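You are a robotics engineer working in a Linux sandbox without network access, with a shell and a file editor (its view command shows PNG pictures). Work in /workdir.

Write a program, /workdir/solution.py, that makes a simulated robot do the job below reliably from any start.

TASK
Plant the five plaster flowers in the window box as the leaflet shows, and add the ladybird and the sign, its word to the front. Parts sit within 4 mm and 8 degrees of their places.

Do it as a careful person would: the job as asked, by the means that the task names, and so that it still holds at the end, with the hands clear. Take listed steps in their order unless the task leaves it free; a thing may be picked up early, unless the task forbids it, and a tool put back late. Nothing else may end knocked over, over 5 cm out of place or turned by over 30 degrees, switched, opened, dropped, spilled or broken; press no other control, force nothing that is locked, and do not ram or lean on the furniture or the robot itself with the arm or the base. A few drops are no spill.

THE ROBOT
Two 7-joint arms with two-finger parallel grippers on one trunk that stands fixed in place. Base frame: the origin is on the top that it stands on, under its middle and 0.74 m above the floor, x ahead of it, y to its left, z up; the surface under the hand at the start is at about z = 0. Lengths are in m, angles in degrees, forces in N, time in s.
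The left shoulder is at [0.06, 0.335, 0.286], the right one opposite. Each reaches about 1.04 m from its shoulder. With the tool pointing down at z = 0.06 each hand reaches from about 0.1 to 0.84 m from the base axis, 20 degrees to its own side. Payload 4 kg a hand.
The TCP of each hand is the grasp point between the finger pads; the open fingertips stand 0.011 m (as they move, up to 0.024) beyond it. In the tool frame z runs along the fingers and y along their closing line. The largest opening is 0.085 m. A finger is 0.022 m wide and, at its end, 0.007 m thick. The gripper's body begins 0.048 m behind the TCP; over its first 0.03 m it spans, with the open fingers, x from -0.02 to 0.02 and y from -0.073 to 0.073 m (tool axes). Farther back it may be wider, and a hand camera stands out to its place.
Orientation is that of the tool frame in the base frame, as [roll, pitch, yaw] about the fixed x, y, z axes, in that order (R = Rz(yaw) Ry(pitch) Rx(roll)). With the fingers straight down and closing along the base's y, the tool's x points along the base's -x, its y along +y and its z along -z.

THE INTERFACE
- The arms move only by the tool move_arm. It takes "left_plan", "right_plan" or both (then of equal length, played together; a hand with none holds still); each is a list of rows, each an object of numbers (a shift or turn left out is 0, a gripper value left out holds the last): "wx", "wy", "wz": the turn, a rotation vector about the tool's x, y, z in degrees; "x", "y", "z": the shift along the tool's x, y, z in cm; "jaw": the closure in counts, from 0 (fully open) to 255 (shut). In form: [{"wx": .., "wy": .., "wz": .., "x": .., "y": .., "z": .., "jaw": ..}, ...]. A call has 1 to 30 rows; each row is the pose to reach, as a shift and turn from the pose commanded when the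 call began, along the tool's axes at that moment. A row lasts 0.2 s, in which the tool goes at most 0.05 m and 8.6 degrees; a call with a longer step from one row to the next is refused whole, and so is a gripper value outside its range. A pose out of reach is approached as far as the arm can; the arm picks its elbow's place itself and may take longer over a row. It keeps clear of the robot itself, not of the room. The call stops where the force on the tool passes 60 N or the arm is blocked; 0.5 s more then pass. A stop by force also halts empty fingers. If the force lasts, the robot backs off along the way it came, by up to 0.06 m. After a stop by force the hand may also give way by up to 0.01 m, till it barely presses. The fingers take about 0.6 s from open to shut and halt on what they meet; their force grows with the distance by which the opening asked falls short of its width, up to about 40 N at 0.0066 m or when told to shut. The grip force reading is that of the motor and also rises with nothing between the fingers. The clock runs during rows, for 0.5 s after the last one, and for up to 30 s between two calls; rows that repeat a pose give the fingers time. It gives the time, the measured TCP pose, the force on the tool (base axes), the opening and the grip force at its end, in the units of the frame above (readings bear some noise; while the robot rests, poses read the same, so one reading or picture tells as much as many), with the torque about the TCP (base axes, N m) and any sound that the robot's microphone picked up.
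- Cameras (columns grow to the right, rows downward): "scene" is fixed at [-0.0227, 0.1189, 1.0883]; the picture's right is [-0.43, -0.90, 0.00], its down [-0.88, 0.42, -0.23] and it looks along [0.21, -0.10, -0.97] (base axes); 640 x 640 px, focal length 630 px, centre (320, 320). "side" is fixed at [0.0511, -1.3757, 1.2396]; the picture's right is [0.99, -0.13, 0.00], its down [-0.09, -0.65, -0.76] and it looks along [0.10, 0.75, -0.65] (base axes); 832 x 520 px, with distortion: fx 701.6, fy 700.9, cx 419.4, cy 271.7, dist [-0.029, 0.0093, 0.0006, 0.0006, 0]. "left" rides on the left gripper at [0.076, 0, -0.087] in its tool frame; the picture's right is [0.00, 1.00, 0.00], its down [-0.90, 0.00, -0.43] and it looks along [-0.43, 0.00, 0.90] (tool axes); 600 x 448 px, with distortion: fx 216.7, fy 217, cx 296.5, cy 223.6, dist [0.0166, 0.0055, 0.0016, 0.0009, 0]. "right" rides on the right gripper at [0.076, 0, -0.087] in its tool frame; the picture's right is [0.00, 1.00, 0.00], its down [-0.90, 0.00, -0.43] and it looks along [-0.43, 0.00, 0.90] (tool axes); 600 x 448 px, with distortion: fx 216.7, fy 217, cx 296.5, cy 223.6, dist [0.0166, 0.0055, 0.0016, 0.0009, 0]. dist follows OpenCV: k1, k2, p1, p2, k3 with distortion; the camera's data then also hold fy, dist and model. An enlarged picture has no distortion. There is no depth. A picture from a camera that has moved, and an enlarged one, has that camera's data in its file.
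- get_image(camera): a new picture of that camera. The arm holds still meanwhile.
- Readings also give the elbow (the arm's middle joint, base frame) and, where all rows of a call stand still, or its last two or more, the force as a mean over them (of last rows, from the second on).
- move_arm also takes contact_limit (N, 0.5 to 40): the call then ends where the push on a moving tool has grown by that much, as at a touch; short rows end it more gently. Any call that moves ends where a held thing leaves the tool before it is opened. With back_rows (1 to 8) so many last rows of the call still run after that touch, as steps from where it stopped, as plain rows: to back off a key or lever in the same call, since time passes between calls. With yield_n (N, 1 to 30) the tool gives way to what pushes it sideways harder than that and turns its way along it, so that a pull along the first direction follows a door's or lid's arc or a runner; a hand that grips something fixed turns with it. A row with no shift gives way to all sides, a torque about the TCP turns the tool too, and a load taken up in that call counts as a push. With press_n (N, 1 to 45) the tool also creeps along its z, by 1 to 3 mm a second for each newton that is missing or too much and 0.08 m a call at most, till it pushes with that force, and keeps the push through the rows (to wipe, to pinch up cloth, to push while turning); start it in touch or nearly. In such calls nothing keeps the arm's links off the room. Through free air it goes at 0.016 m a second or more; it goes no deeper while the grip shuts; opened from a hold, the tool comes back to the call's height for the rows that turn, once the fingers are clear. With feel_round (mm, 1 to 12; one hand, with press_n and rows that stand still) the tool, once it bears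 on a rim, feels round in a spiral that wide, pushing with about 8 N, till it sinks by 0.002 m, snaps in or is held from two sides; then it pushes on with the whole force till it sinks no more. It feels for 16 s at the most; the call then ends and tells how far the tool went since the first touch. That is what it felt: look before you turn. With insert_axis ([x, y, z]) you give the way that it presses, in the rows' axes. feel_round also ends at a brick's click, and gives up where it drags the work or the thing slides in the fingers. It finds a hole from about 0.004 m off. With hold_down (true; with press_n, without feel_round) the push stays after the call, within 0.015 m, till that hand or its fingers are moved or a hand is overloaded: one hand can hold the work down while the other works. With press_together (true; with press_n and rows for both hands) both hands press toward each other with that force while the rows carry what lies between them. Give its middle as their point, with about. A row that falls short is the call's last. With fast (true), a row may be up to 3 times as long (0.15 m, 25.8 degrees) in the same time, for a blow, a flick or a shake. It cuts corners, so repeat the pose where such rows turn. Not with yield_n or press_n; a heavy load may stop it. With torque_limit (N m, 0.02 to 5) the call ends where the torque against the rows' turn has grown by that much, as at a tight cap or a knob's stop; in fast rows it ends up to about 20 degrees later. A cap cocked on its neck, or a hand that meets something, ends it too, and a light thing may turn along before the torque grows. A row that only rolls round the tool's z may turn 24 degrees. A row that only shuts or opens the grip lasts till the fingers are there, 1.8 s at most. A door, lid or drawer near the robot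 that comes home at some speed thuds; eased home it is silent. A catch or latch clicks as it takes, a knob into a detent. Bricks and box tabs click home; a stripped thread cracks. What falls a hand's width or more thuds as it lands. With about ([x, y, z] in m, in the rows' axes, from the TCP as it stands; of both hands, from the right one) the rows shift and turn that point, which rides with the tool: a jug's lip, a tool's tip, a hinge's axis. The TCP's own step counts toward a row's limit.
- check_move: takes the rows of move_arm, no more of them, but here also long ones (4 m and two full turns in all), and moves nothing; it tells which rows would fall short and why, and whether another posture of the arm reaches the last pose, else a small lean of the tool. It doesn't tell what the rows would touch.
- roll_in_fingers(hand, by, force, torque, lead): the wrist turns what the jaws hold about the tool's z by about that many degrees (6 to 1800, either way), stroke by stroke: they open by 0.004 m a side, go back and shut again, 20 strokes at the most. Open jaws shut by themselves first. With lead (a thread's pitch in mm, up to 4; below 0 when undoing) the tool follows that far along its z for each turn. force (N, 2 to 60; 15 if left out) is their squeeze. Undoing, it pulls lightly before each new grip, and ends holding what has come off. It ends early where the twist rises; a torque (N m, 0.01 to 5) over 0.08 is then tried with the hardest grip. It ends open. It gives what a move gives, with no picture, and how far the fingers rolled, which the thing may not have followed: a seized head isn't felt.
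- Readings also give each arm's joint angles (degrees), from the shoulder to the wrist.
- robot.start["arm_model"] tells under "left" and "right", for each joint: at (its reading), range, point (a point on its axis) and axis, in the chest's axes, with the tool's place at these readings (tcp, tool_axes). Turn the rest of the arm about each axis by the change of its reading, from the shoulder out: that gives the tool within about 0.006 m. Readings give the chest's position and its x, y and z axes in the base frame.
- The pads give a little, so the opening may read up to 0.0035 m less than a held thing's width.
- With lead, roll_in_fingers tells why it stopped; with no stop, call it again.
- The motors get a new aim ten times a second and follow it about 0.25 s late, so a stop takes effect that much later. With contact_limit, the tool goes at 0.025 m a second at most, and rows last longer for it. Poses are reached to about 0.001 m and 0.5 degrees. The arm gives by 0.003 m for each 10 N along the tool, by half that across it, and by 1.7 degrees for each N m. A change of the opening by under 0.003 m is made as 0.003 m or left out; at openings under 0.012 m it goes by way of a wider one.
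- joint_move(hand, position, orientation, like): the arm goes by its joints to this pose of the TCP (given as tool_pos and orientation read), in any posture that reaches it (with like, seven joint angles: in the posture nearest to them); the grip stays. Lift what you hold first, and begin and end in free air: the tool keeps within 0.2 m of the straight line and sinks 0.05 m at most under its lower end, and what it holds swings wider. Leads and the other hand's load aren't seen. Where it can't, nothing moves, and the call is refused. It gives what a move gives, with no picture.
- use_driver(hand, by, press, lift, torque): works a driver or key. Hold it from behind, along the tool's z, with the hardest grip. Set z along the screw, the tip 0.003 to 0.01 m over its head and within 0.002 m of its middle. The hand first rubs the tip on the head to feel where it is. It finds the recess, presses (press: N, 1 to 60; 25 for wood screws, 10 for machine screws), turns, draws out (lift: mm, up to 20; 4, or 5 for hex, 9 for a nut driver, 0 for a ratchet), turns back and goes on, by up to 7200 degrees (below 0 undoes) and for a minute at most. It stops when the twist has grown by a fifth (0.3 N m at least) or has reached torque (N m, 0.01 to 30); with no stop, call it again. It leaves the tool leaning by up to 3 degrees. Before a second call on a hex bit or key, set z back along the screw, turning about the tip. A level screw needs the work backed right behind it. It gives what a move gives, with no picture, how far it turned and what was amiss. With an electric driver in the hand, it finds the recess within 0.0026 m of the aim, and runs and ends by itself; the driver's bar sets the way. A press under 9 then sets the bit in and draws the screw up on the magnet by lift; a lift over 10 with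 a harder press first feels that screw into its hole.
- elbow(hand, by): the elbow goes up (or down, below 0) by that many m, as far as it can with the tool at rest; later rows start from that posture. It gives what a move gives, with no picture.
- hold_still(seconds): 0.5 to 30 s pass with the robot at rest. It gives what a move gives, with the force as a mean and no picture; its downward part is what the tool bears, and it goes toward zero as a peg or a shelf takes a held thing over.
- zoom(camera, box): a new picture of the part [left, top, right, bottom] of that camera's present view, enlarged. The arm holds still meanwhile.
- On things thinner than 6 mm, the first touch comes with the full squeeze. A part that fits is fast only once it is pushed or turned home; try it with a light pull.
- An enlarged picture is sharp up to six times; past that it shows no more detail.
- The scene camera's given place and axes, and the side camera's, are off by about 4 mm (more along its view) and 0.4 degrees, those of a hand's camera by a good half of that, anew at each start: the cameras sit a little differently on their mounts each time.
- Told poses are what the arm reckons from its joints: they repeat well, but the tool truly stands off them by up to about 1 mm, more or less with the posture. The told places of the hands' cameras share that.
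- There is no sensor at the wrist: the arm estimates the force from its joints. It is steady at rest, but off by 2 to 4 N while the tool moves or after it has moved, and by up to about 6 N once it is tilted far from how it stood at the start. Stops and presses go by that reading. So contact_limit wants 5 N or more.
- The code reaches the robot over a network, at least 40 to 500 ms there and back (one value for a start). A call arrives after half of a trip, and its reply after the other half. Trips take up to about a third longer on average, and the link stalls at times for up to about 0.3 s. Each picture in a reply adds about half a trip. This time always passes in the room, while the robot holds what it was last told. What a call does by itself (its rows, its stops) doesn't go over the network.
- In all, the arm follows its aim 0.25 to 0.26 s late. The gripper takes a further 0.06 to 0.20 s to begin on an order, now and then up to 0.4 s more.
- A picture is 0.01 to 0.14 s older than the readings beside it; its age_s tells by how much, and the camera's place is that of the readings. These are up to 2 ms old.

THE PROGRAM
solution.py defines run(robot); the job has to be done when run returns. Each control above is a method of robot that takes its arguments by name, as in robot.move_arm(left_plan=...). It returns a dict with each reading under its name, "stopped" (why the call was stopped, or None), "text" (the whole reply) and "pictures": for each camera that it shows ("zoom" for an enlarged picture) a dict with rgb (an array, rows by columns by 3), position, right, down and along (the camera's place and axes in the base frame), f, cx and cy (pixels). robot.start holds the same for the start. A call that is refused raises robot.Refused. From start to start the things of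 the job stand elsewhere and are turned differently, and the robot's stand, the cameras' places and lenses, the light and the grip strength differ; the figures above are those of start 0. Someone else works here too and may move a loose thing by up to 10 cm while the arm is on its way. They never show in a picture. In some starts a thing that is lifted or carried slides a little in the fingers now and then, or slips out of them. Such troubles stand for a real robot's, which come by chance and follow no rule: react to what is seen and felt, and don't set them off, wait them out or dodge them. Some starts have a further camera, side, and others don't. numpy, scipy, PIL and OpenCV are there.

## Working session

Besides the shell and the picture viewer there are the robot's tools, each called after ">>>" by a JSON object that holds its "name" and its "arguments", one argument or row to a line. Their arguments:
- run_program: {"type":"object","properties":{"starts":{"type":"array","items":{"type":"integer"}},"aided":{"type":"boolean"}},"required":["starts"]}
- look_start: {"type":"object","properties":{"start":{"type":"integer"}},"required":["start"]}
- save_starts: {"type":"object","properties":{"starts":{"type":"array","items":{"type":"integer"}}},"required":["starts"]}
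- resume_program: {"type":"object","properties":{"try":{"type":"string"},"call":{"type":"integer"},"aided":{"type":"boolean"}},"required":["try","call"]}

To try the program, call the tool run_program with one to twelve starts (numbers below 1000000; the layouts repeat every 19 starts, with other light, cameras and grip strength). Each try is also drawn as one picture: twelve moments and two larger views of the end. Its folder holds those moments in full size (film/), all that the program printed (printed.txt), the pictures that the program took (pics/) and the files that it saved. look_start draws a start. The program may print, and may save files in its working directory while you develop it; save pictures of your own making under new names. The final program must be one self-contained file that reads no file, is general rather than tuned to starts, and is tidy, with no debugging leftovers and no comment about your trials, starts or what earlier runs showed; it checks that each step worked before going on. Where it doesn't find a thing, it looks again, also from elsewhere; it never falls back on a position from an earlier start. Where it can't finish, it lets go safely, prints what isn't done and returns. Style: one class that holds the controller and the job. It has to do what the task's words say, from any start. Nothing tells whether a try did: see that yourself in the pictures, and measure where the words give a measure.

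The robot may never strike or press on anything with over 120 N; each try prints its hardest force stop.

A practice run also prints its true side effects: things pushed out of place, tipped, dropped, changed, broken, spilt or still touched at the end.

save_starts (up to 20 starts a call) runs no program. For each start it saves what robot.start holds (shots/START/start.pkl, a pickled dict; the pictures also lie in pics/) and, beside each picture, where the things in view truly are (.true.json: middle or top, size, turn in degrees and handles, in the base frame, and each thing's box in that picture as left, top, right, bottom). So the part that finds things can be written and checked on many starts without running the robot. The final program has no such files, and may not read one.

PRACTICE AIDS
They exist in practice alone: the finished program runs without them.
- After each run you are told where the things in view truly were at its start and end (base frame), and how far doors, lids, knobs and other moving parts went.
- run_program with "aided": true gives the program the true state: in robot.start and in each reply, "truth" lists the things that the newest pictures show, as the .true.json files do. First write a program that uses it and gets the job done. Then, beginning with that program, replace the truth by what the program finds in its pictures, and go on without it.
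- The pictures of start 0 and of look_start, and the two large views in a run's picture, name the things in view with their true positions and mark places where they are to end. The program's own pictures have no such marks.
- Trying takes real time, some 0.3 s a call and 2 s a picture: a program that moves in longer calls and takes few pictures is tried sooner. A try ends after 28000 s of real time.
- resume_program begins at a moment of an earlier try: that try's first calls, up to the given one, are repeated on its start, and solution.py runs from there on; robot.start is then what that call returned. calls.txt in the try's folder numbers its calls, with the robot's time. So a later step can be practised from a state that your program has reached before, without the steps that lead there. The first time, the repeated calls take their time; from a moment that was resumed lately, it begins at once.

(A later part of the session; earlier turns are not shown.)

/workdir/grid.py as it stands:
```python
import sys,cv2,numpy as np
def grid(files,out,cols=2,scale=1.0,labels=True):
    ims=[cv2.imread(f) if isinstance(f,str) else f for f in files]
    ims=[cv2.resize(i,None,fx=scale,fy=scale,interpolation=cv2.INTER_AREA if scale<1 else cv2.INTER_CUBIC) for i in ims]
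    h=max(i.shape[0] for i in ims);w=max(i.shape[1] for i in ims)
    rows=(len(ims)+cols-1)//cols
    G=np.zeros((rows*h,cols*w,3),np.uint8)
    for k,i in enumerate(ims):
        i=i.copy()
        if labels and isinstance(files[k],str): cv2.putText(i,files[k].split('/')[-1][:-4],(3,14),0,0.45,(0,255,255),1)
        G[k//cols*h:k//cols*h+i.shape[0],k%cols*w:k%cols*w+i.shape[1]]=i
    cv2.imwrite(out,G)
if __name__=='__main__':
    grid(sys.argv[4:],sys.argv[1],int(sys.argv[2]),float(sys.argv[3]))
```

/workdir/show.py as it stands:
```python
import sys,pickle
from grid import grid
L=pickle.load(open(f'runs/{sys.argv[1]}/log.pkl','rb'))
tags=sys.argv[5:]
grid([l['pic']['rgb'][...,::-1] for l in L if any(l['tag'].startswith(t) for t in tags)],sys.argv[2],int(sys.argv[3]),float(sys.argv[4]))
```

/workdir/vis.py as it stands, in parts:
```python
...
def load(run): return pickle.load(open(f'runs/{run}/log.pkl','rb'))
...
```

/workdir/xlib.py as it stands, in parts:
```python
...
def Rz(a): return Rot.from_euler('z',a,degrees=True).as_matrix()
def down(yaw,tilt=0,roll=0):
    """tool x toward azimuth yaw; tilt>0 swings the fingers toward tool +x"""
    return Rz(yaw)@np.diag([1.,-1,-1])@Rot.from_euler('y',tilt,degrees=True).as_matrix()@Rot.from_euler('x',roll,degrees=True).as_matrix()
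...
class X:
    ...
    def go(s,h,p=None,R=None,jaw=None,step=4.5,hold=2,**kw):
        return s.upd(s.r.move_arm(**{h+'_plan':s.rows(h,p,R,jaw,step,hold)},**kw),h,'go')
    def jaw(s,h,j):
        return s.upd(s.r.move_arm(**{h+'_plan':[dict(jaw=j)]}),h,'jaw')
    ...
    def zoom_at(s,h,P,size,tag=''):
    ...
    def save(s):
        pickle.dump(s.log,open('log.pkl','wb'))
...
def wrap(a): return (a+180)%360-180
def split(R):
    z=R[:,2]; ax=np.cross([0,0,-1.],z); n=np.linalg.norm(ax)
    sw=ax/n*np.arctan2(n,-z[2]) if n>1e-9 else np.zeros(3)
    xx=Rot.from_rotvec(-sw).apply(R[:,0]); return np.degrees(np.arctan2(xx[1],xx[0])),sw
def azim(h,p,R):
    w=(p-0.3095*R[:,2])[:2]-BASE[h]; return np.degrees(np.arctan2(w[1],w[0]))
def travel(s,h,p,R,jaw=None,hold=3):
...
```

View /workdir/v/a.png

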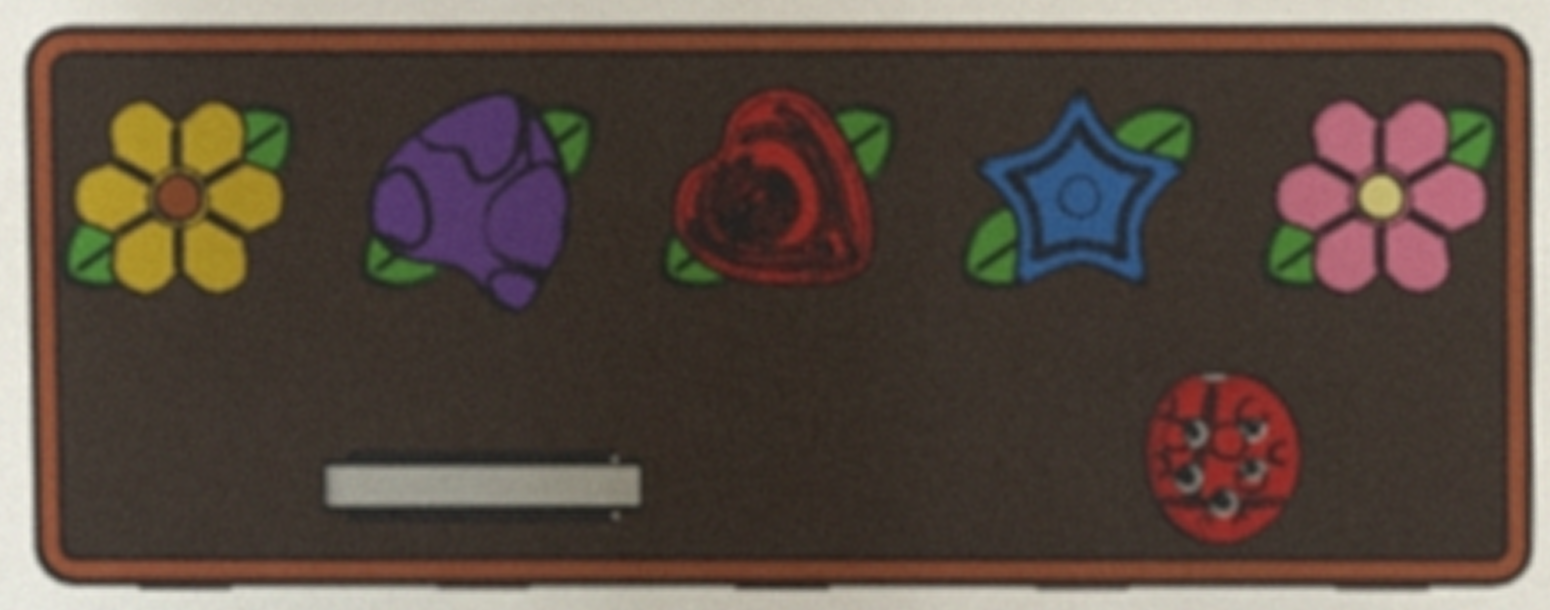

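View /workdir/v/b.png

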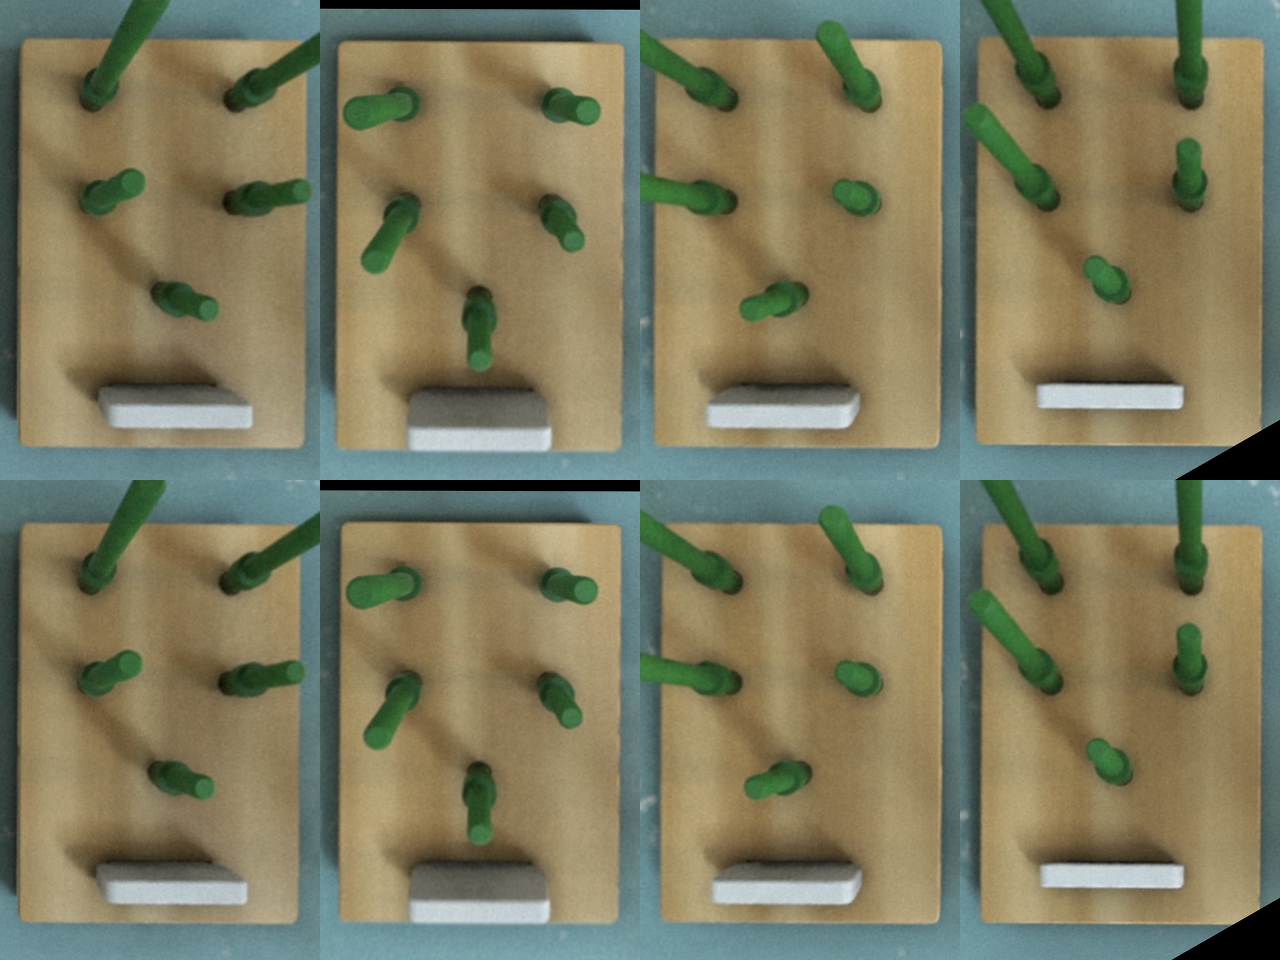

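View /workdir/v/c.png

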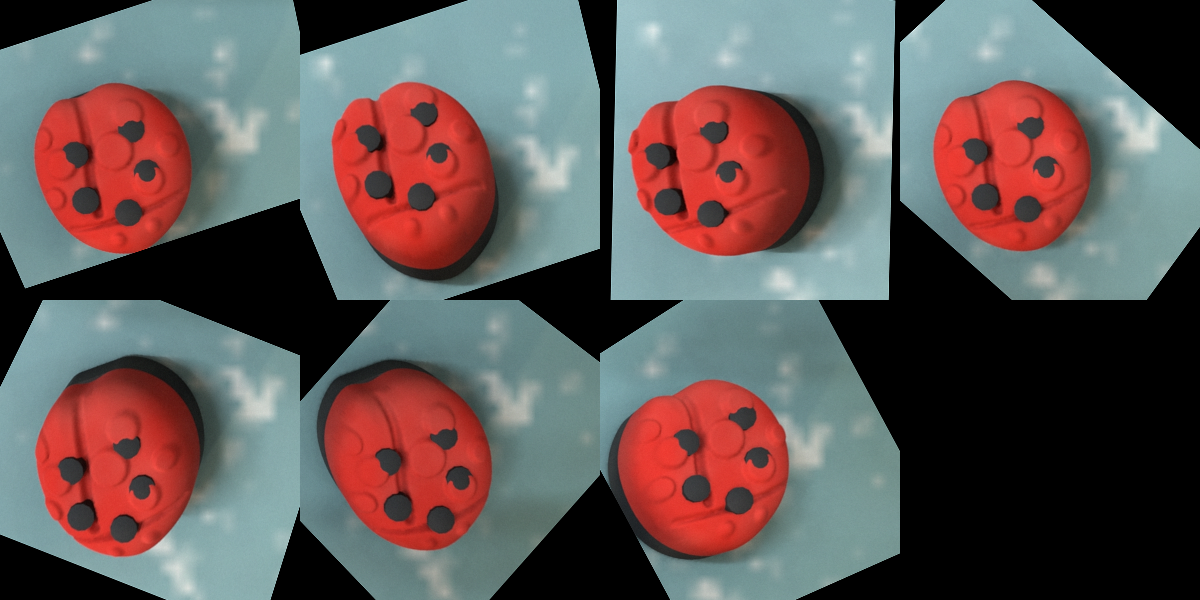

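```bash
cd /workdir; cat > e4.py <<'E'
def J(w): return float(np.clip((0.0852-w)/0.000334,0,255))
def run(robot):
    old=pickle.load(open('/workdir/shots/14/start.pkl','rb'))
    robot.start.setdefault('pictures',{})
    x=X(robot); t0=time.time(); x.cam=dict(old['pictures']); x.st=robot.hold_still(seconds=0.5)
    h='left'
    RK=np.array([0.39,0.494,0.0])+Rz(-116)@[0.035,-0.07,0]
    jobs=[('stem',[0.359,0.431,0.095],-116+180,0.010),('sign',RK+Rz(-116)@[0,-0.075,0.045],-116+180,0.009),
      ('leaf',[0.404,0.228,0.003],-65,0.021),('purple',[0.421,0.081,0.008],-83+90,0.040),('red',[0.429,0.014,0.008],44-180,0.039),
      ('blue',[0.123,0.015,0.008],-146+72,0.039),('yellow',[0.066,0.136,0.008],-48-60,0.039),('lady',[0.2497,-0.1138,0.002],15-90,0.030)]
    for n,P,yaw,w in jobs:
        P=np.array(P)+[0,0,0.0235]; R=down(yaw)
        far=n in('red','blue','lady','purple')
        if far: x.travel('right',[0.36,-0.30,0.25],down(-90,-30))
        x.travel(h,[P[0],P[1],0.24],R,jaw=J(w+0.016),hold=0)
        x.travel(h,P+[0,0,0.04],R); x.go(h,P,R,step=1.5); x.zoom_at(h,P-[0,0,0.015],0.07,n+'_pre')
        x.jaw(h,J(w-0.008)); x.zoom_at(h,P-[0,0,0.015],0.07,n+'_grip')
        x.go(h,P+[0,0,0.05],R,step=1,hold=0)
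        x.travel(h,[P[0],P[1],0.26],R,hold=0)
        S=np.array([0.33,0.11,0.22]); x.travel(h,S,down(-90),hold=0)
        if far: x.travel('right',[0.33,-0.02,0.22],down(-90,-90))
        dz,sz=(0.06,0.14) if n=='stem' else (0.025,0.07)
        S[2]=0.144+dz
        for yw in (-90,0):
            x.travel(h,S,down(yw)); x.zoom_at('right',S-[0,0,dz],sz,n+'_side')
            if yw==-90: x.zoom_at(h,S-[0,0,0.015 if n!='stem' else 0.06],0.07,n+'_hand')
        if n=='stem':
            x.zoom_at('right',S-[0,0,0.1],0.04,n+'_side');x.zoom_at('right',S-[0,0,0.05],0.04,n+'_side')
        else:
            R2=down(-90,65); x.travel(h,[0.33,0.12,0.22],R2); x.zoom_at('right',np.array([0.33,0.12,0.22])+R2[:,2]*0.025,0.07,n+'_under')
        x.travel(h,[0.33,0.13,0.26],down(-90),hold=0)
        if far: x.travel('right',[0.36,-0.30,0.25],down(-90,-30))
        x.travel(h,[P[0],P[1],0.26],R,hold=0); x.travel(h,P+[0,0,0.05],R); x.go(h,P+[0,0,0.0005],R,step=0.6)
        x.jaw(h,J(w+0.016)); x.travel(h,[P[0],P[1],0.24],R,hold=0)
        x.save()
    print(time.time()-t0)
E
cat xlib.py e4.py > solution.py
```

```text
(no output)
```

>>> {"name": "resume_program", "arguments": {
  "try": "005_start14",
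  "call": 83,
  "aided": true
}}

```text
start 14: the program ran to its end; ended at 473 s after 189 calls; force stops 0; side effects: none; picture: runs/006_start14/film.png
truly, at the start (base frame, m): plaster planter middle [0.294, 0.152, 0.023], turned -87.0 degrees; short stem middle [0.289, 0.505, 0.052], turned -116.0 degrees; leaf pair middle [0.051, 0.459, 0.007], turned 165.0 degrees; yellow daisy head middle [0.066, 0.136, 0.011], turned -48.0 degrees; medium stem middle [0.359, 0.431, 0.065], turned -116.0 degrees; leaf pair middle [0.076, -0.068, 0.007], turned 132.0 degrees; purple bud head middle [0.421, 0.081, 0.012], turned -83.0 degrees; long stem middle [0.39, 0.494, 0.078], turned -116.0 degrees; leaf pair middle [0.174, 0.299, 0.007], turned -63.0 degrees; red rose head middle [0.429, 0.014, 0.012], turned 44.0 degrees; medium stem middle [0.345, 0.516, 0.065], turned -116.0 degrees; leaf pair middle [0.404, 0.228, 0.007], turned -65.0 degrees; blue star flower head middle [0.123, 0.015, 0.011], turned -146.0 degrees; short stem middle [0.314, 0.453, 0.052], turned -116.0 degrees; leaf pair middle [0.421, -0.077, 0.007], turned 150.0 degrees; pink daisy head middle [0.042, 0.226, 0.011], turned 140.0 degrees
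truly, at the end (base frame, m): plaster planter middle [0.294, 0.152, 0.023], turned -87.0 degrees; short stem middle [0.289, 0.505, 0.052], turned -116.0 degrees; leaf pair middle [0.051, 0.459, 0.007], turned 165.0 degrees; yellow daisy head middle [0.066, 0.136, 0.011], turned -48.0 degrees; medium stem middle [0.359, 0.431, 0.065], turned -116.0 degrees; leaf pair middle [0.076, -0.068, 0.007], turned 132.0 degrees; purple bud head middle [0.422, 0.082, 0.012], turned -83.0 degrees; long stem middle [0.39, 0.494, 0.078], turned -116.0 degrees; leaf pair middle [0.174, 0.299, 0.007], turned -63.0 degrees; red rose head middle [0.431, 0.013, 0.012], turned 44.0 degrees; medium stem middle [0.345, 0.516, 0.065], turned -116.0 degrees; leaf pair middle [0.404, 0.228, 0.007], turned -63.0 degrees; blue star flower head middle [0.122, 0.017, 0.011], turned -144.0 degrees; short stem middle [0.314, 0.453, 0.052], turned -116.0 degrees; leaf pair middle [0.421, -0.077, 0.007], turned 150.0 degrees; pink daisy head middle [0.042, 0.226, 0.011], turned 140.0 degrees
308 20.1 []
tr left t 440.8 [0.2495, -0.1139, 0.2604] [-179.9, 0.2, -75.1] q [-77.1, -43.0, -105.0, 80.1, -41.0, 87.3, 44.5] e [-0.018, 0.0491, 0.5889] F [-0.6, 0.5, -0.3] w 0.0308 20.3 []
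tr left t 442.7 [0.33, 0.1102, 0.2185] [179.9, -0.1, -89.8] q [-89.2, -27.4, -103.1, 109.8, -29.4, 66.5, 87.0] e [0.0439, 0.1311, 0.657] F [-1.8, -1.1, 0.0] w 0.0308 20.3 []
tr right t 445.5 [0.3288, -0.0207, 0.2208] [-69.1, 90.0, 21.1] q [8.5, 55.5, 11.5, 139.2, -89.4, 99.6, 13.9] e [0.405, -0.284, 0.5229] F [0.7, -1.3, 1.0] w 0.0853 0.1 []
tr left t 447.0 [0.3306, 0.111, 0.1689] [-179.9, 0.0, -90.2] q [-93.9, -31.4, -108.3, 115.0, -35.0, 59.3, 92.6] e [0.061, 0.105, 0.6418] F [-1.0, 0.1, 1.2] w 0.0308 19.7 []
zoom lady_side [251, 76, 337, 162] 5.25 times; 
zoom lady_hand [235, 202, 359, 327] 3.60 times; 
tr left t 450.9 [0.3294, 0.1092, 0.1691] [-179.9, -0.2, 0.0] q [-88.5, -48.1, -87.4, 115.0, -50.1, 75.2, 19.2] e [0.0402, 0.013, 0.562] F [-0.1, 0.3, -0.3] w 0.0308 19.0 []
zoom lady_side [251, 76, 337, 162] 5.25 times; 
tr left t 456.3 [0.3304, 0.1199, 0.2207] [179.8, -65.3, -89.9] q [-162.1, -37.7, -128.8, 136.0, -67.3, 98.4, 175.6] e [0.304, 0.235, 0.6159] F [-1.7, 1.2, -1.1] w 0.0308 19.4 []
zoom lady_under [258, 157, 330, 229] 6.21 times; 
tr left t 459.1 [0.3298, 0.1299, 0.2604] [-179.9, 0.5, -89.8] q [-83.9, -28.4, -90.7, 106.4, -29.0, 75.2, 90.9] e [0.0261, 0.1261, 0.6531] F [-0.2, 0.4, -0.2] w 0.0308 19.9 []
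tr right t 461.8 [0.3594, -0.2993, 0.2498] [-179.9, 30.2, -90.1] q [12.1, 10.5, 41.0, 117.5, -34.4, 74.1, -45.4] e [0.14, -0.32, 0.699] F [-0.8, -0.6, 1.4] w 0.0853 0.2 []
tr left t 464.4 [0.2492, -0.1134, 0.2602] [179.9, -0.4, -75.1] q [-75.3, -47.1, -97.0, 80.9, -46.9, 91.0, 49.1] e [-0.0312, 0.031, 0.5679] F [-1.2, 0.4, -0.2] w 0.0308 19.7 []
tr left t 467.3 [0.2492, -0.1136, 0.0757] [-179.9, 0.2, -75.1] q [-79.7, -55.8, -115.2, 95.7, -54.7, 66.1, 54.9] e [-0.0168, -0.013, 0.5181] F [0.1, -1.9, 1.1] w 0.0308 19.3 []
go left t 470.1 [0.2496, -0.1134, 0.0259] [-179.9, 0.2, -75.1] q [-81.2, -60.1, -118.7, 97.4, -59.7, 61.5, 58.0] e [-0.0108, -0.0312, 0.491] F [-1.6, -0.5, 1.1] w 0.0308 19.7 []
jaw left t 471.2 [0.2495, -0.1134, 0.0259] [-179.9, 0.2, -75.1] q [-81.2, -60.1, -118.7, 97.4, -59.7, 61.5, 58.0] e [-0.0108, -0.0312, 0.491] F [-1.8, -0.4, 1.2] w 0.0459 0.1 []
tr left t 473.0 [0.2503, -0.1127, 0.24] [179.8, 0.0, -75.0] q [-77.2, -44.0, -105.7, 82.8, -42.3, 84.6, 45.9] e [-0.0191, 0.044, 0.5839] F [-0.8, -0.9, 0.1] w 0.0459 0.0 []
662.3557047843933
```

```bash
cd /workdir; grep -v '\[\]$' runs/006_start14/printed.txt | grep -v ^zoom | cut -c1-400; grep ^jaw runs/006_start14/printed.txt | sed 's/q \[.*F/F/'; python3 show.py 006_start14 v/a.png 4 0.65 stem sign_side sign_under sign_hand sign_grip; python3 show.py 006_start14 v/b.png 5 0.55 {leaf,purple,red,blue,yellow,lady}_{grip,side,hand,under}
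```

```text
tr left t 401.6 [0.0664, 0.1345, 0.1046] [179.9, 0.7, -108.1] q [-32.7, -37.9, -86.7, 144.6, -50.7, 51.5, 92.6] e [-0.1679, 0.1969, 0.6139] F [-1.0, -0.8, 0.1] w 0.0548 0.0 ['left hand out of reach, approached as far as the arm can: row 4 (row 4: joint 4 at its end (1 is at the shoulder); short by 0.033 m and 0.0 degrees)']
go left t 402.4 [0.0664, 0.1329, 0.0988] [179.9, 0.7, -108.1] q [-34.2, -41.3, -86.0, 145.1, -53.8, 53.9, 96.8] e [-0.1799, 0.1811, 0.5978] F [-1.3, 0.4, 1.4] w 0.0548 0.1 ['left hand out of reach, approached as far as the arm can: row 1 (row 1: joint 4 at its end (1 is at the shoulder); short by 0.009 m and 0.0 degrees)']
go left t 404.4 [0.066, 0.132, 0.096] [179.8, 0.7, -108.1] q [-34.8, -42.4, -86.2, 145.1, -54.9, 54.6, 98.0] e [-0.1831, 0.1741, 0.592] F [-1.0, 0.2, 0.7] w 0.0308 0.2 ['left hand out of reach, approached as far as the arm can: row 1 (row 1: joint 4 at its end (1 is at the shoulder); short by 0.006 m and 0.0 degrees)']
tr left t 425.6 [0.0656, 0.1346, 0.1044] [179.5, 0.3, -108.1] q [-33.2, -38.0, -86.4, 144.9, -51.3, 51.9, 93.9] e [-0.1669, 0.1949, 0.614] F [-0.6, -0.5, -0.6] w 0.0308 0.1 ['left hand out of reach, approached as far as the arm can: row 4 (row 4: joint 4 at its end (1 is at the shoulder); short by 0.023 m and 0.0 degrees)']
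go left t 426.6 [0.0659, 0.1336, 0.0998] [179.5, 0.4, -108.1] q [-34.4, -40.3, -86.4, 145.1, -53.3, 53.4, 96.5] e [-0.1749, 0.183, 0.6031] F [-1.2, 0.2, 0.0] w 0.0308 0.1 ['left hand out of reach, approached as far as the arm can: row 2 (row 2: joint 4 at its end (1 is at the shoulder); short by 0.007 m and 0.0 degrees)']
662.3557047843933
jaw left t 154.8 [0.3592, 0.4311, 0.1184] [-179.9, -0.2, 64.2] F [-1.2, -0.1, 0.9] w 0.01 16.7 []
jaw left t 181.4 [0.3593, 0.4302, 0.1182] [179.9, 0.0, 64.2] F [-1.4, -0.6, 1.5] w 0.0259 0.1 []
jaw left t 190.1 [0.2437, 0.5261, 0.0691] [179.9, 0.0, 63.9] F [-1.0, 0.0, 0.7] w 0.01 24.3 []
jaw left t 221.9 [0.2435, 0.5259, 0.0694] [179.8, 0.1, 64.0] F [-0.4, 0.1, 1.3] w 0.0251 0.1 []
jaw left t 232.7 [0.4045, 0.2285, 0.0268] [-179.8, 0.3, -65.0] F [-1.8, 0.2, 2.1] w 0.0208 23.3 []
jaw left t 258.7 [0.4039, 0.2281, 0.0267] [-179.9, 0.4, -65.0] F [-1.4, -0.7, 0.5] w 0.0373 0.1 []
jaw left t 271.3 [0.4216, 0.0816, 0.0313] [-179.9, 0.1, 6.9] F [-2.3, 0.3, 1.2] w 0.0405 23.6 []
jaw left t 306.0 [0.4217, 0.0806, 0.0317] [-180.0, 0.0, 7.2] F [-1.4, -0.8, 0.0] w 0.0559 0.1 []
jaw left t 318.4 [0.4287, 0.0137, 0.0314] [179.9, 0.0, -136.3] F [-0.7, -1.5, 1.3] w 0.0389 23.6 []
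jaw left t 350.2 [0.4293, 0.0136, 0.0319] [180.0, 0.3, -136.0] F [-0.6, -1.1, -0.1] w 0.0548 0.0 []
jaw left t 361.1 [0.1226, 0.0141, 0.0318] [180.0, 0.0, -74.0] F [-1.3, 0.0, 0.5] w 0.0389 23.4 []
jaw left t 392.6 [0.1229, 0.0151, 0.032] [-179.6, 0.3, -73.9] F [-0.6, 0.2, 1.3] w 0.0548 0.1 []
jaw left t 403.5 [0.0664, 0.1329, 0.0982] [179.9, 0.6, -108.1] F [-1.1, 0.0, 0.3] w 0.0308 0.2 []
jaw left t 427.7 [0.0658, 0.1337, 0.0998] [179.5, 0.4, -108.1] F [-1.1, 0.2, 0.0] w 0.0548 0.0 []
jaw left t 437.4 [0.2493, -0.114, 0.0256] [-179.9, -0.1, -74.8] F [0.3, 0.0, -0.2] w 0.0308 19.3 []
jaw left t 471.2 [0.2495, -0.1134, 0.0259] [-179.9, 0.2, -75.1] F [-1.8, -0.4, 1.2] w 0.0459 0.1 []
```

View /workdir/v/a.png

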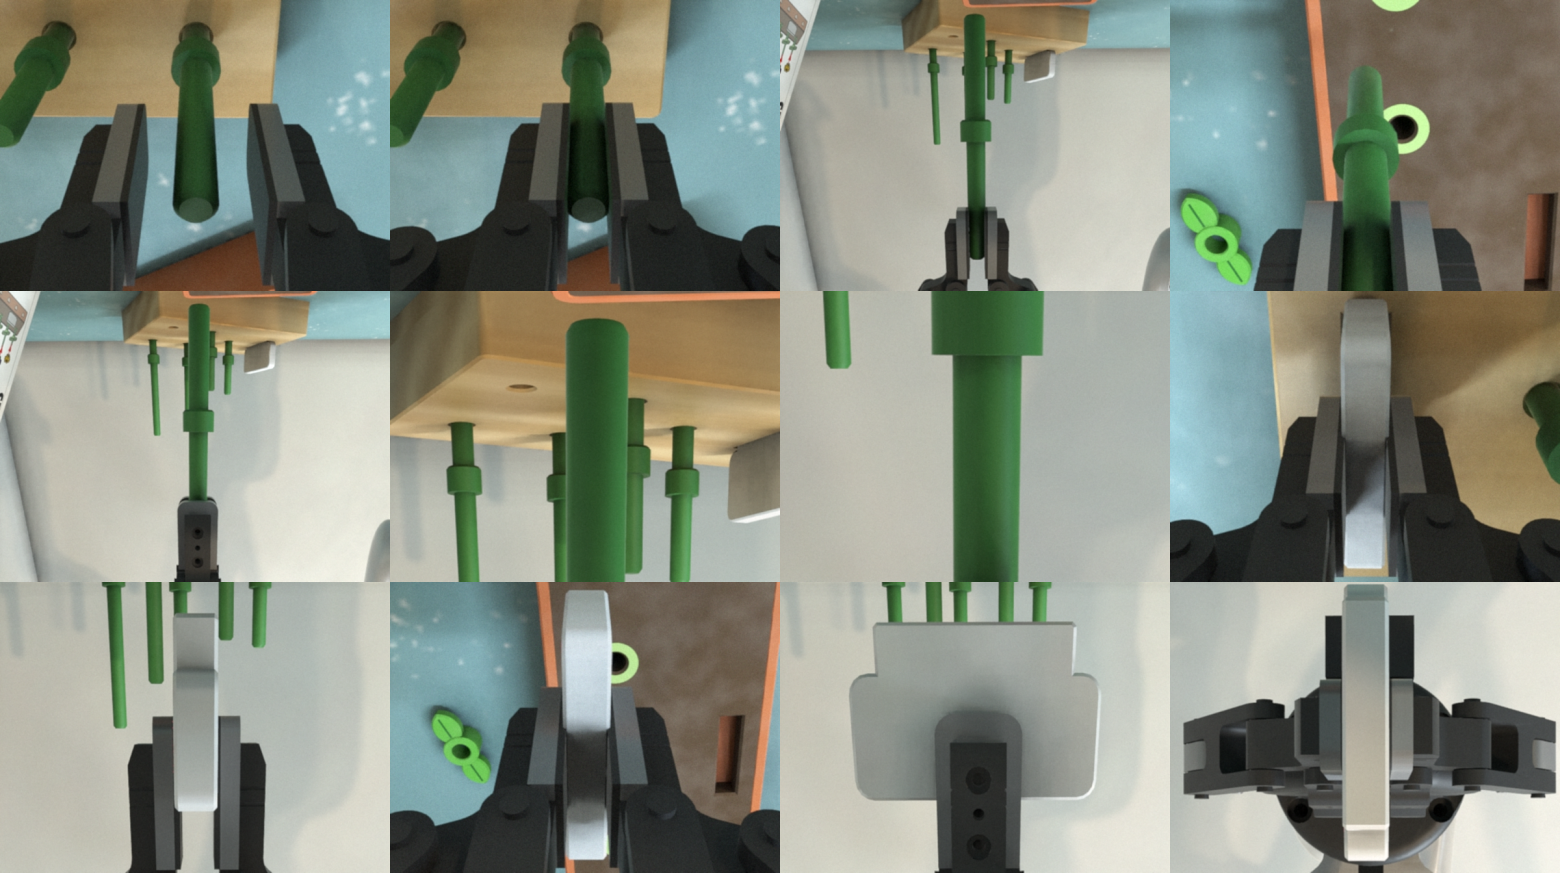

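View /workdir/v/b.png

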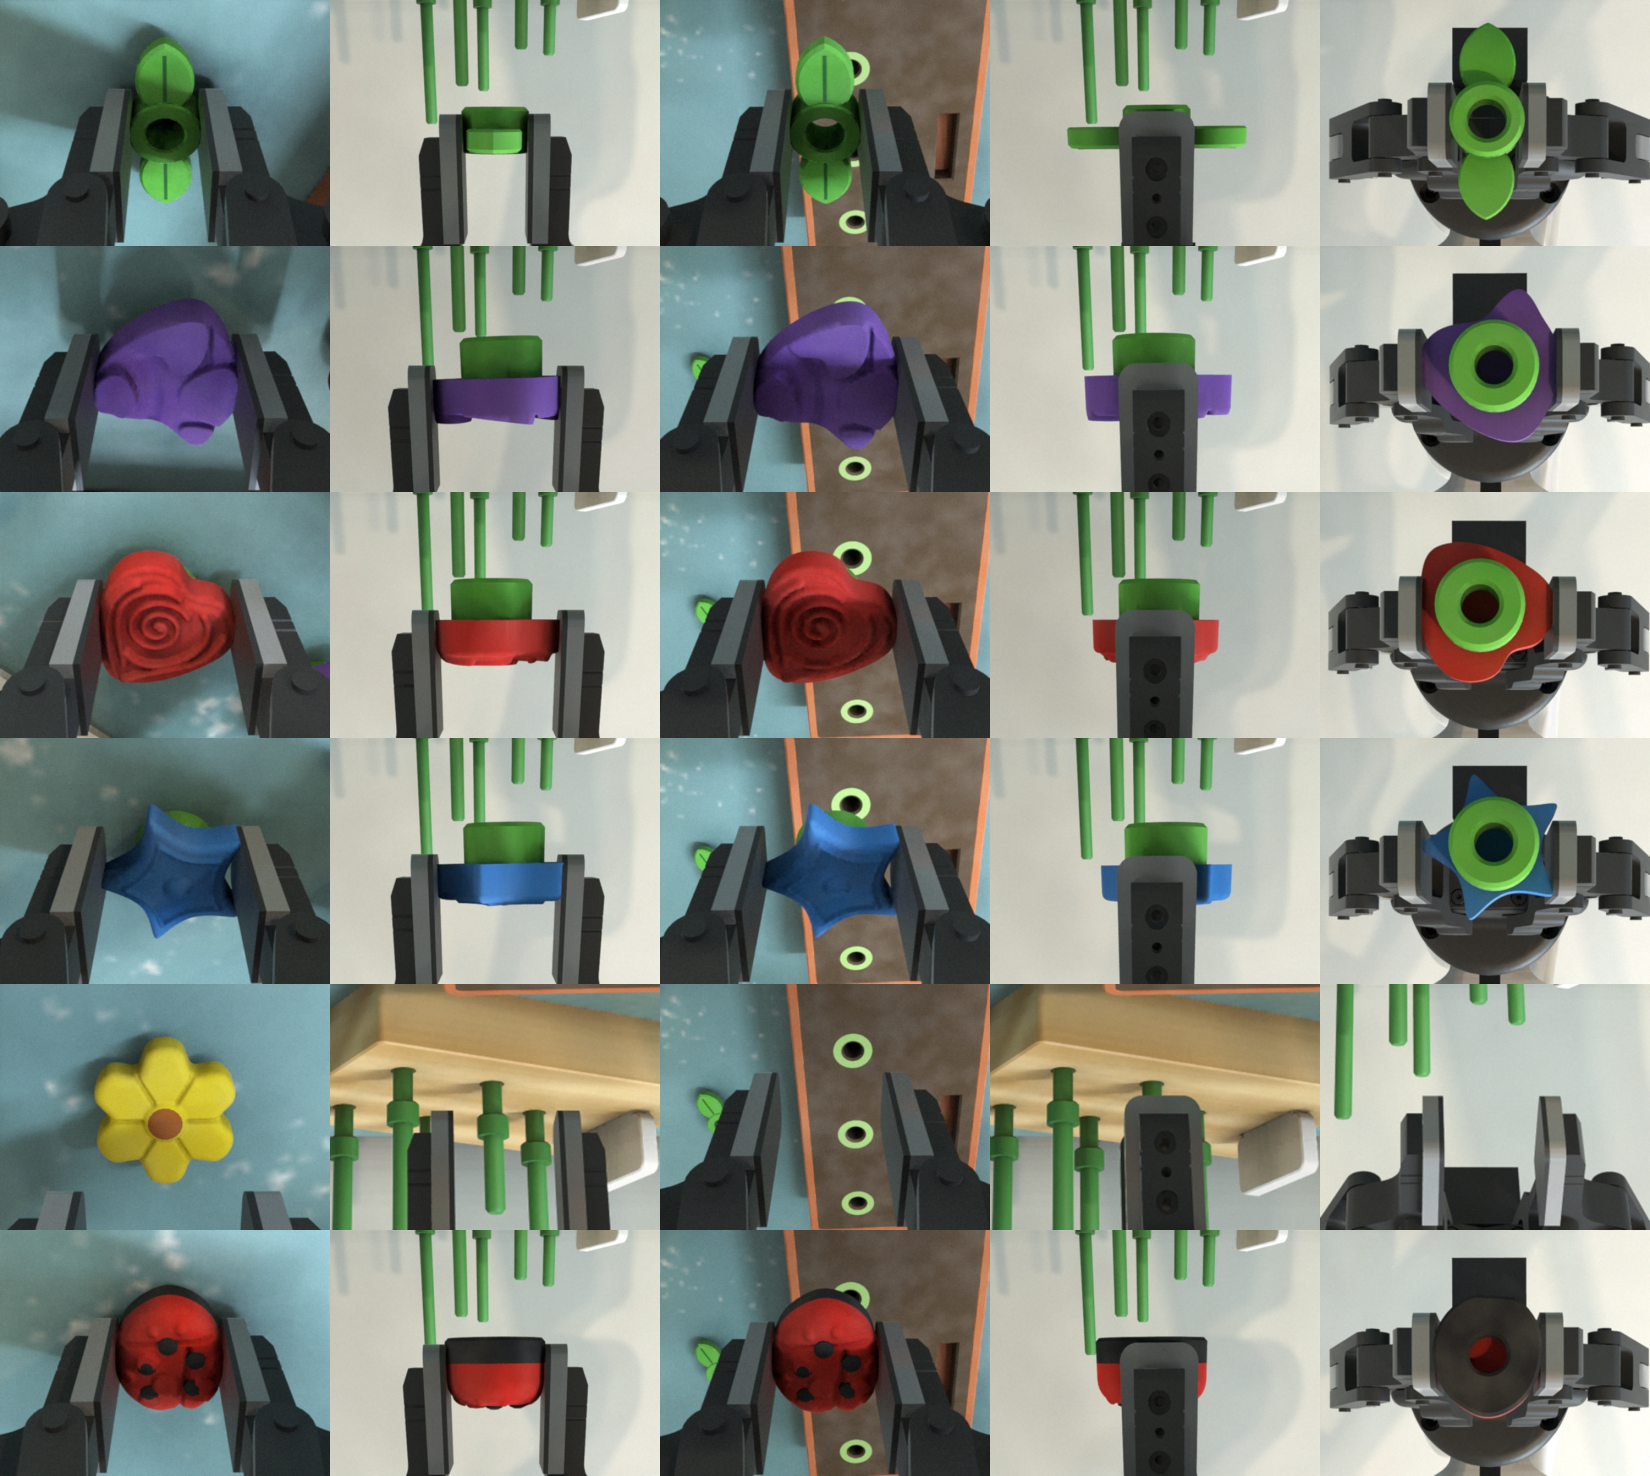

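```bash
cd /workdir; cat > ikfit.py <<'E'
import re,pickle,numpy as np
from xlib import *
from scipy.optimize import least_squares
M=pickle.load(open('shots/0/start.pkl','rb'))['arm_model']
def rod(a,t):
    K=np.array([[0,-a[2],a[1]],[a[2],0,-a[0]],[-a[1],a[0],0]]); return np.eye(3)+np.sin(t)*K+(1-np.cos(t))*K@K
def fk(h,q):
    m=M[h]; R=np.eye(3); t=np.array([0,0,0.286]); P=[];A=[]
    for i in range(7):
        p=np.array(m['point'][i]);a=np.array(m['axis'][i]);a/=np.linalg.norm(a)
        P.append(R@p+t);A.append(R@a); r=rod(a,q[i]-np.radians(m['at'][i])); t=t+R@(p-r@p); R=R@r
    tcp=R@m['tcp']+t; P=np.array(P);A=np.array(A)
    return tcp,R@np.array(m['tool_axes']).T,np.vstack([np.cross(A,tcp-P).T,A.T]),P
def parse(run):
    out=[];last={}
    for l in open(f'runs/{run}/printed.txt'):
        m=re.match(r'(\w+) (left|right) t ([\d.]+) (\[.*?\]) (\[.*?\]) q (\[.*?\]) e (\[.*?\]).* (\[.*\])$',l)
        if not m: continue
        k,h=m[1],m[2]; q=np.radians(eval(m[6]))
        if h in last and k in('tr','go') and m[8]=='[]': out.append((h,last[h],q,eval(m[7])))
        last[h]=q
    return out
D=parse('003_start14')+parse('004_start6')+parse('005_start14')+parse('006_start14')
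def path(h,q0,q1):
    p0,R0=fk(h,q0)[:2];p1,R1=fk(h,q1)[:2]; y0,s0=split(R0);y1,s1=split(R1); sg=1 if h=='right' else -1
    a0=azim(h,p0,R0)+sg*np.degrees(q0[6]);a1=azim(h,p1,R1)+sg*np.degrees(q1[6]); y0=a0+wrap(y0-a0);y1=a1+wrap(y1-a1)
    n=int(max(np.linalg.norm(p1-p0)/0.045,(abs(y1-y0)+np.degrees(np.linalg.norm(s1-s0)))/8))+1
    return [(p0+(p1-p0)*k/n,Rot.from_rotvec(s0+(s1-s0)*k/n).as_matrix()@down(y0+(y1-y0)*k/n)) for k in range(1,n+1)]
if __name__=='__main__':
    print(len(D)); print(np.abs([fk(h,q)[3][3]-e for h,_,q,e in D]).max(0))
    for h,q0,q1,e in D:
        if np.abs(np.degrees([q0[6],q1[6]])).max()>165: continue
        q=q0.copy(); pa=path(h,q0,q1)
        for p,R in pa:
            for it in range(2):
                t,Rr,Jm,_=fk(h,q); q+=np.linalg.pinv(Jm)@np.r_[p-t,Rot.from_matrix(R@Rr.T).as_rotvec()]
        n=np.linalg.svd(Jm)[2][-1]; n*=np.sign(n[2])
        print(h[0],len(pa),np.degrees(q1).round(0),n.round(2),'null dev %.1f'%np.degrees(n@(q1-q)),' n.q %.1f'%np.degrees(n@q1))
E
python3 ikfit.py | awk 'NR<3 || NR%3==0'
```

```text
213
[0.0008 0.0008 0.001 ]
r 12 [ 17.   3.  13. 105.  -1.  72.  -4.] [ 0.69 -0.01  0.72  0.02 -0.03  0.    0.05] null dev -1.7  n.q 23.3
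r 5 [ 11.  -0.   2. 142.   0.  38.  -8.] [ 0.71 -0.02  0.7   0.02  0.02 -0.   -0.02] null dev -0.1  n.q 11.9
r 5 [  4.   3.  -1. 105.   0.  72.  -5.] [ 0.69 -0.02  0.72  0.02 -0.04  0.    0.05] null dev 0.3  n.q 4.1
r 3 [ 14.  14. -36. 115.  10.  54.  35.] [ 0.56 -0.12  0.72  0.02 -0.26 -0.04  0.29] null dev 0.7  n.q -12.2
r 12 [ 19.  34. -42.  99.  26.  58.  20.] [ 0.37 -0.2   0.65  0.01 -0.45 -0.16  0.41] null dev -0.7  n.q -39.0
r 21 [ 39.  38. -19.  88.  14.  57. -49.] [ 0.39 -0.1   0.66  0.02 -0.49 -0.08  0.4 ] null dev 0.6  n.q -30.7
r 4 [ 31.  21. -10. 114.   5.  46. -44.] [ 0.53 -0.05  0.69  0.02 -0.35 -0.02  0.36] null dev 0.2  n.q -8.2
r 8 [ 62.  31. -14. 115.  13.  36. -70.] [ 0.41 -0.07  0.57  0.02 -0.5  -0.07  0.49] null dev 1.2  n.q -26.2
r 8 [ 37.  46. -63. 118.  54.  52.  65.] [ 0.23 -0.36  0.55  0.01 -0.42 -0.41  0.41] null dev -0.7  n.q -59.0
r 21 [  38.   33.   12.  108.  -10.   40. -117.] [ 0.41  0.03  0.59  0.02 -0.5   0.06  0.47] null dev 0.0  n.q -21.8
r 8 [ 15.  29.  -4. 116.   4.  34. -62.] [ 0.42 -0.03  0.58  0.02 -0.5  -0.02  0.49] null dev -1.4  n.q -28.0
r 8 [-13.  40. -53. 118.  46.  45.  72.] [ 0.29 -0.29  0.56  0.01 -0.46 -0.33  0.45] null dev 1.2  n.q -47.6
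r 15 [  63.   22.   16.  134.  -13.   26. -143.] [ 0.45  0.03  0.57  0.02 -0.46  0.05  0.5 ] null dev -1.2  n.q -24.0
r 8 [ 27.  19. -20. 141.  17.  22. -18.] [ 0.44 -0.07  0.55  0.01 -0.48 -0.06  0.52] null dev 0.7  n.q -16.9
r 6 [ -6.  35. -67. 140.  56.  39.  99.] [ 0.23 -0.37  0.53  0.01 -0.36 -0.42  0.48] null dev 0.1  n.q -38.1
r 2 [  26.   40.   31.   98.  -26.   49. -131.] [ 0.37  0.12  0.61  0.02 -0.51  0.16  0.44] null dev 0.2  n.q -0.6
r 8 [ -6.  34. -11. 107.   9.  40.  -8.] [ 0.4  -0.06  0.58  0.02 -0.52 -0.05  0.48] null dev 0.9  n.q -19.9
r 6 [-32.  46. -53. 106.  47.  53. 119.] [ 0.27 -0.3   0.57  0.01 -0.48 -0.34  0.41] null dev 0.6  n.q -44.2
r 3 [109.  38.  55.  86. -19.  63. -55.] [ 0.29  0.23  0.65  0.01 -0.5   0.13  0.42] null dev 0.5  n.q 72.3
r 21 [ 78.  30.  22. 100.  14.  40.  70.] [ 0.41  0.06  0.62  0.02 -0.5  -0.07  0.44] null dev 1.1  n.q 69.8
r 21 [ 98.  34.  55. 125. -43.  42. -86.] [ 0.34  0.25  0.59  0.01 -0.42  0.3   0.46] null dev -0.5  n.q 66.3
r 7 [ 68.  12.  23. 144. -11.  25.  14.] [ 0.55  0.03  0.66  0.02 -0.32  0.04  0.39] null dev -2.1  n.q 65.4
r 9 [ 30.  22. -24. 135.  20.  26. 137.] [ 0.42 -0.09  0.55  0.01 -0.48 -0.09  0.52] null dev 2.6  n.q 58.1
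r 3 [ 69.  44.  56. 109. -46.  54. -74.] [ 0.3   0.28  0.59  0.01 -0.45  0.35  0.4 ] null dev 0.1  n.q 76.7
r 3 [ 48.  37.  19. 102. -16.  44.  34.] [ 0.4   0.07  0.6   0.02 -0.51  0.1   0.46] null dev -1.1  n.q 62.8
r 21 [ 32.   8.  15. 115.  -3.  57.  16.] [ 0.65  0.01  0.74  0.02 -0.12  0.01  0.15] null dev -4.2  n.q 37.4
l 21 [-19.  -1. -16. 116.   0.  64. 107.] [ 0.71 -0.02  0.7   0.02  0.    0.   -0.01] null dev 3.6  n.q -23.9
l 12 [ 12.   9. -19. 129.   5.  42.  56.] [ 0.64 -0.05  0.72  0.02 -0.18 -0.01  0.21] null dev -1.2  n.q 6.6
l 14 [  47.   14.    4.  122.   -2.   44. -132.] [ 0.59 -0.01  0.71  0.02 -0.25  0.01  0.28] null dev -1.1  n.q -2.3
l 12 [ -8.   5.  28. 119.  -3.  56.  63.] [ 0.67  0.01  0.73  0.02 -0.08  0.    0.11] null dev -1.5  n.q 24.3
l 17 [  11.    6.   48.  120.   -5.   56. -144.] [ 0.64  0.06  0.74  0.01 -0.11  0.01  0.16] null dev -2.4  n.q 23.3
r 6 [ 10.  56.  13. 139. -90. 101.  14.] [ 0.5   0.08  0.66  0.02  0.02  0.56 -0.  ] null dev -0.1  n.q 75.2
l 2 [ 16.  14.  42. 123. -12.  47. -30.] [ 0.56  0.1   0.71  0.02 -0.26  0.05  0.31] null dev -0.9  n.q 38.0
l 1 [ 46.  12.   9. 114.  -2.  54.  54.] [ 0.61 -0.    0.73  0.02 -0.19  0.01  0.21] null dev -0.3  n.q 49.9
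l 20 [ 24.   4.  46. 113.  -3.  65. -41.] [ 0.67  0.02  0.73  0.02 -0.05  0.    0.09] null dev 5.4  n.q 48.2
l 3 [ 21.   6.  44. 115.  -5.  60. -38.] [ 0.65  0.04  0.74  0.01 -0.09  0.01  0.13] null dev -2.8  n.q 44.7
l 1 [-18.  26.  38. 139. -38.  26.  24.] [ 0.4   0.12  0.56  0.01 -0.46  0.18  0.52] null dev -1.3  n.q 53.0
l 20 [ 49.  12.  12. 111.  -3.  58.  54.] [ 0.62  0.01  0.74  0.02 -0.17  0.01  0.2 ] null dev -3.2  n.q 53.8
l 20 [  6.  -5.  50. 119.   5.  64. -22.] [ 0.74 -0.1   0.64  0.01  0.13  0.01 -0.16] null dev -2.3  n.q 43.2
l 4 [  9.  -3.  55. 122.   3.  60. -19.] [ 0.73 -0.1   0.64  0.01  0.13  0.01 -0.15] null dev -8.9  n.q 47.5
l 1 [ 28.  36.  15. 123. -22.  23.  70.] [ 0.31  0.04  0.43  0.01 -0.6   0.1   0.59] null dev -1.1  n.q 74.4
l 4 [ 53.  11.  17. 112.  -4.  58.  55.] [ 0.62  0.01  0.74  0.02 -0.17  0.01  0.19] null dev 3.4  n.q 59.7
l 4 [ 34.  10.  21. 106.  -4.  65.  53.] [ 0.63  0.02  0.75  0.02 -0.14  0.01  0.16] null dev -1.4  n.q 49.1
l 5 [ 35.  11.  22. 108.  -5.  62.  55.] [ 0.62  0.03  0.74  0.02 -0.16  0.01  0.19] null dev -1.2  n.q 52.7
l 1 [ 49.  42.  22. 108. -25.  35. -18.] [ 0.35  0.08  0.52  0.01 -0.56  0.14  0.51] null dev -0.5  n.q 43.1
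l 13 [ 48.  11.  10. 112.  -3.  57.  54.] [ 0.62  0.01  0.74  0.02 -0.17  0.01  0.19] null dev -3.6  n.q 51.2
l 12 [ 64.  17.  32. 117. -12.  49. -26.] [ 0.55  0.08  0.71  0.02 -0.29  0.05  0.32] null dev -0.6  n.q 58.6
l 4 [ 49.  35.  22. 107. -19.  42. -24.] [ 0.4   0.07  0.6   0.02 -0.5   0.1   0.47] null dev 0.2  n.q 39.2
r 1 [ 11.  11.  40. 117. -34.  74. -45.] [ 0.62  0.07  0.75  0.02 -0.1   0.11  0.16] null dev -0.0  n.q 43.8
l 1 [37. 44. -5. 98.  5. 38. 91.] [ 0.34 -0.03  0.53  0.02 -0.59 -0.03  0.51] null dev -0.6  n.q 52.1
l 6 [ 40.  11.   2. 111.  -0.  58.  52.] [ 0.62 -0.01  0.74  0.02 -0.17  0.    0.19] null dev -1.5  n.q 38.9
l 12 [ 56.  16.  21. 117.  -8.  48. -30.] [ 0.57  0.04  0.72  0.02 -0.27  0.03  0.3 ] null dev 1.3  n.q 44.2
r 8 [ 12.  11.  41. 117. -34.  74. -45.] [ 0.61  0.08  0.75  0.02 -0.1   0.11  0.17] null dev -1.3  n.q 45.2
l 2 [40. 44. -0. 98.  1. 38. 95.] [ 0.34 -0.01  0.53  0.02 -0.59 -0.    0.51] null dev -0.8  n.q 62.3
l 8 [109.   6.  34. 114.  -4.  61.   0.] [ 0.66 -0.02  0.73  0.02 -0.09 -0.    0.11] null dev 48.6  n.q 100.2
l 2 [ 99.  26.  27. 128. -23.  30.  19.] [ 0.43  0.07  0.58  0.02 -0.47  0.1   0.5 ] null dev 1.0  n.q 85.2
r 8 [  9.  56.  12. 139. -90. 100.  14.] [ 0.5   0.06  0.66  0.02  0.02  0.56 -0.01] null dev 1.7  n.q 71.9
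r 8 [ 13.  10.  41. 117. -34.  74. -46.] [ 0.62  0.07  0.75  0.02 -0.09  0.11  0.16] null dev -1.2  n.q 45.1
l 2 [ 87.  33.  11. 130. -18.  19.  13.] [ 0.29  0.02  0.39  0.01 -0.61  0.07  0.62] null dev -1.1  n.q 52.1
l 4 [-10. -39. -50. 125. -29.  83.  79.] [-0.53 -0.4   0.07  0.   -0.22  0.33  0.62] null dev 4.5  n.q 101.3
l 12 [-89. -52. -84. 115. -53.  79.  23.] [-0.04 -0.49  0.47  0.   -0.31  0.54  0.39] null dev -0.6  n.q 57.2
r 1 [ 13.  10.  41. 117. -34.  74. -46.] [ 0.62  0.07  0.75  0.02 -0.1   0.11  0.16] null dev -0.1  n.q 45.2
l 1 [ -81.  -60. -119.   98.  -60.   61.   58.] [ 0.23 -0.33  0.58 -0.01 -0.45  0.46  0.27] null dev 0.3  n.q 2.1
l 6 [ -89.  -27. -103.  110.  -29.   66.   87.] [ 0.21 -0.37  0.59 -0.   -0.41  0.27  0.47] null dev -1.0  n.q 1.2
l 12 [-88. -48. -87. 115. -50.  75.  19.] [-0.   -0.48  0.48  0.   -0.33  0.51  0.41] null dev -0.8  n.q 44.1
l 5 [ -80.  -56. -115.   96.  -55.   66.   55.] [ 0.16 -0.38  0.58 -0.01 -0.43  0.48  0.26] null dev -13.4  n.q 11.6
```

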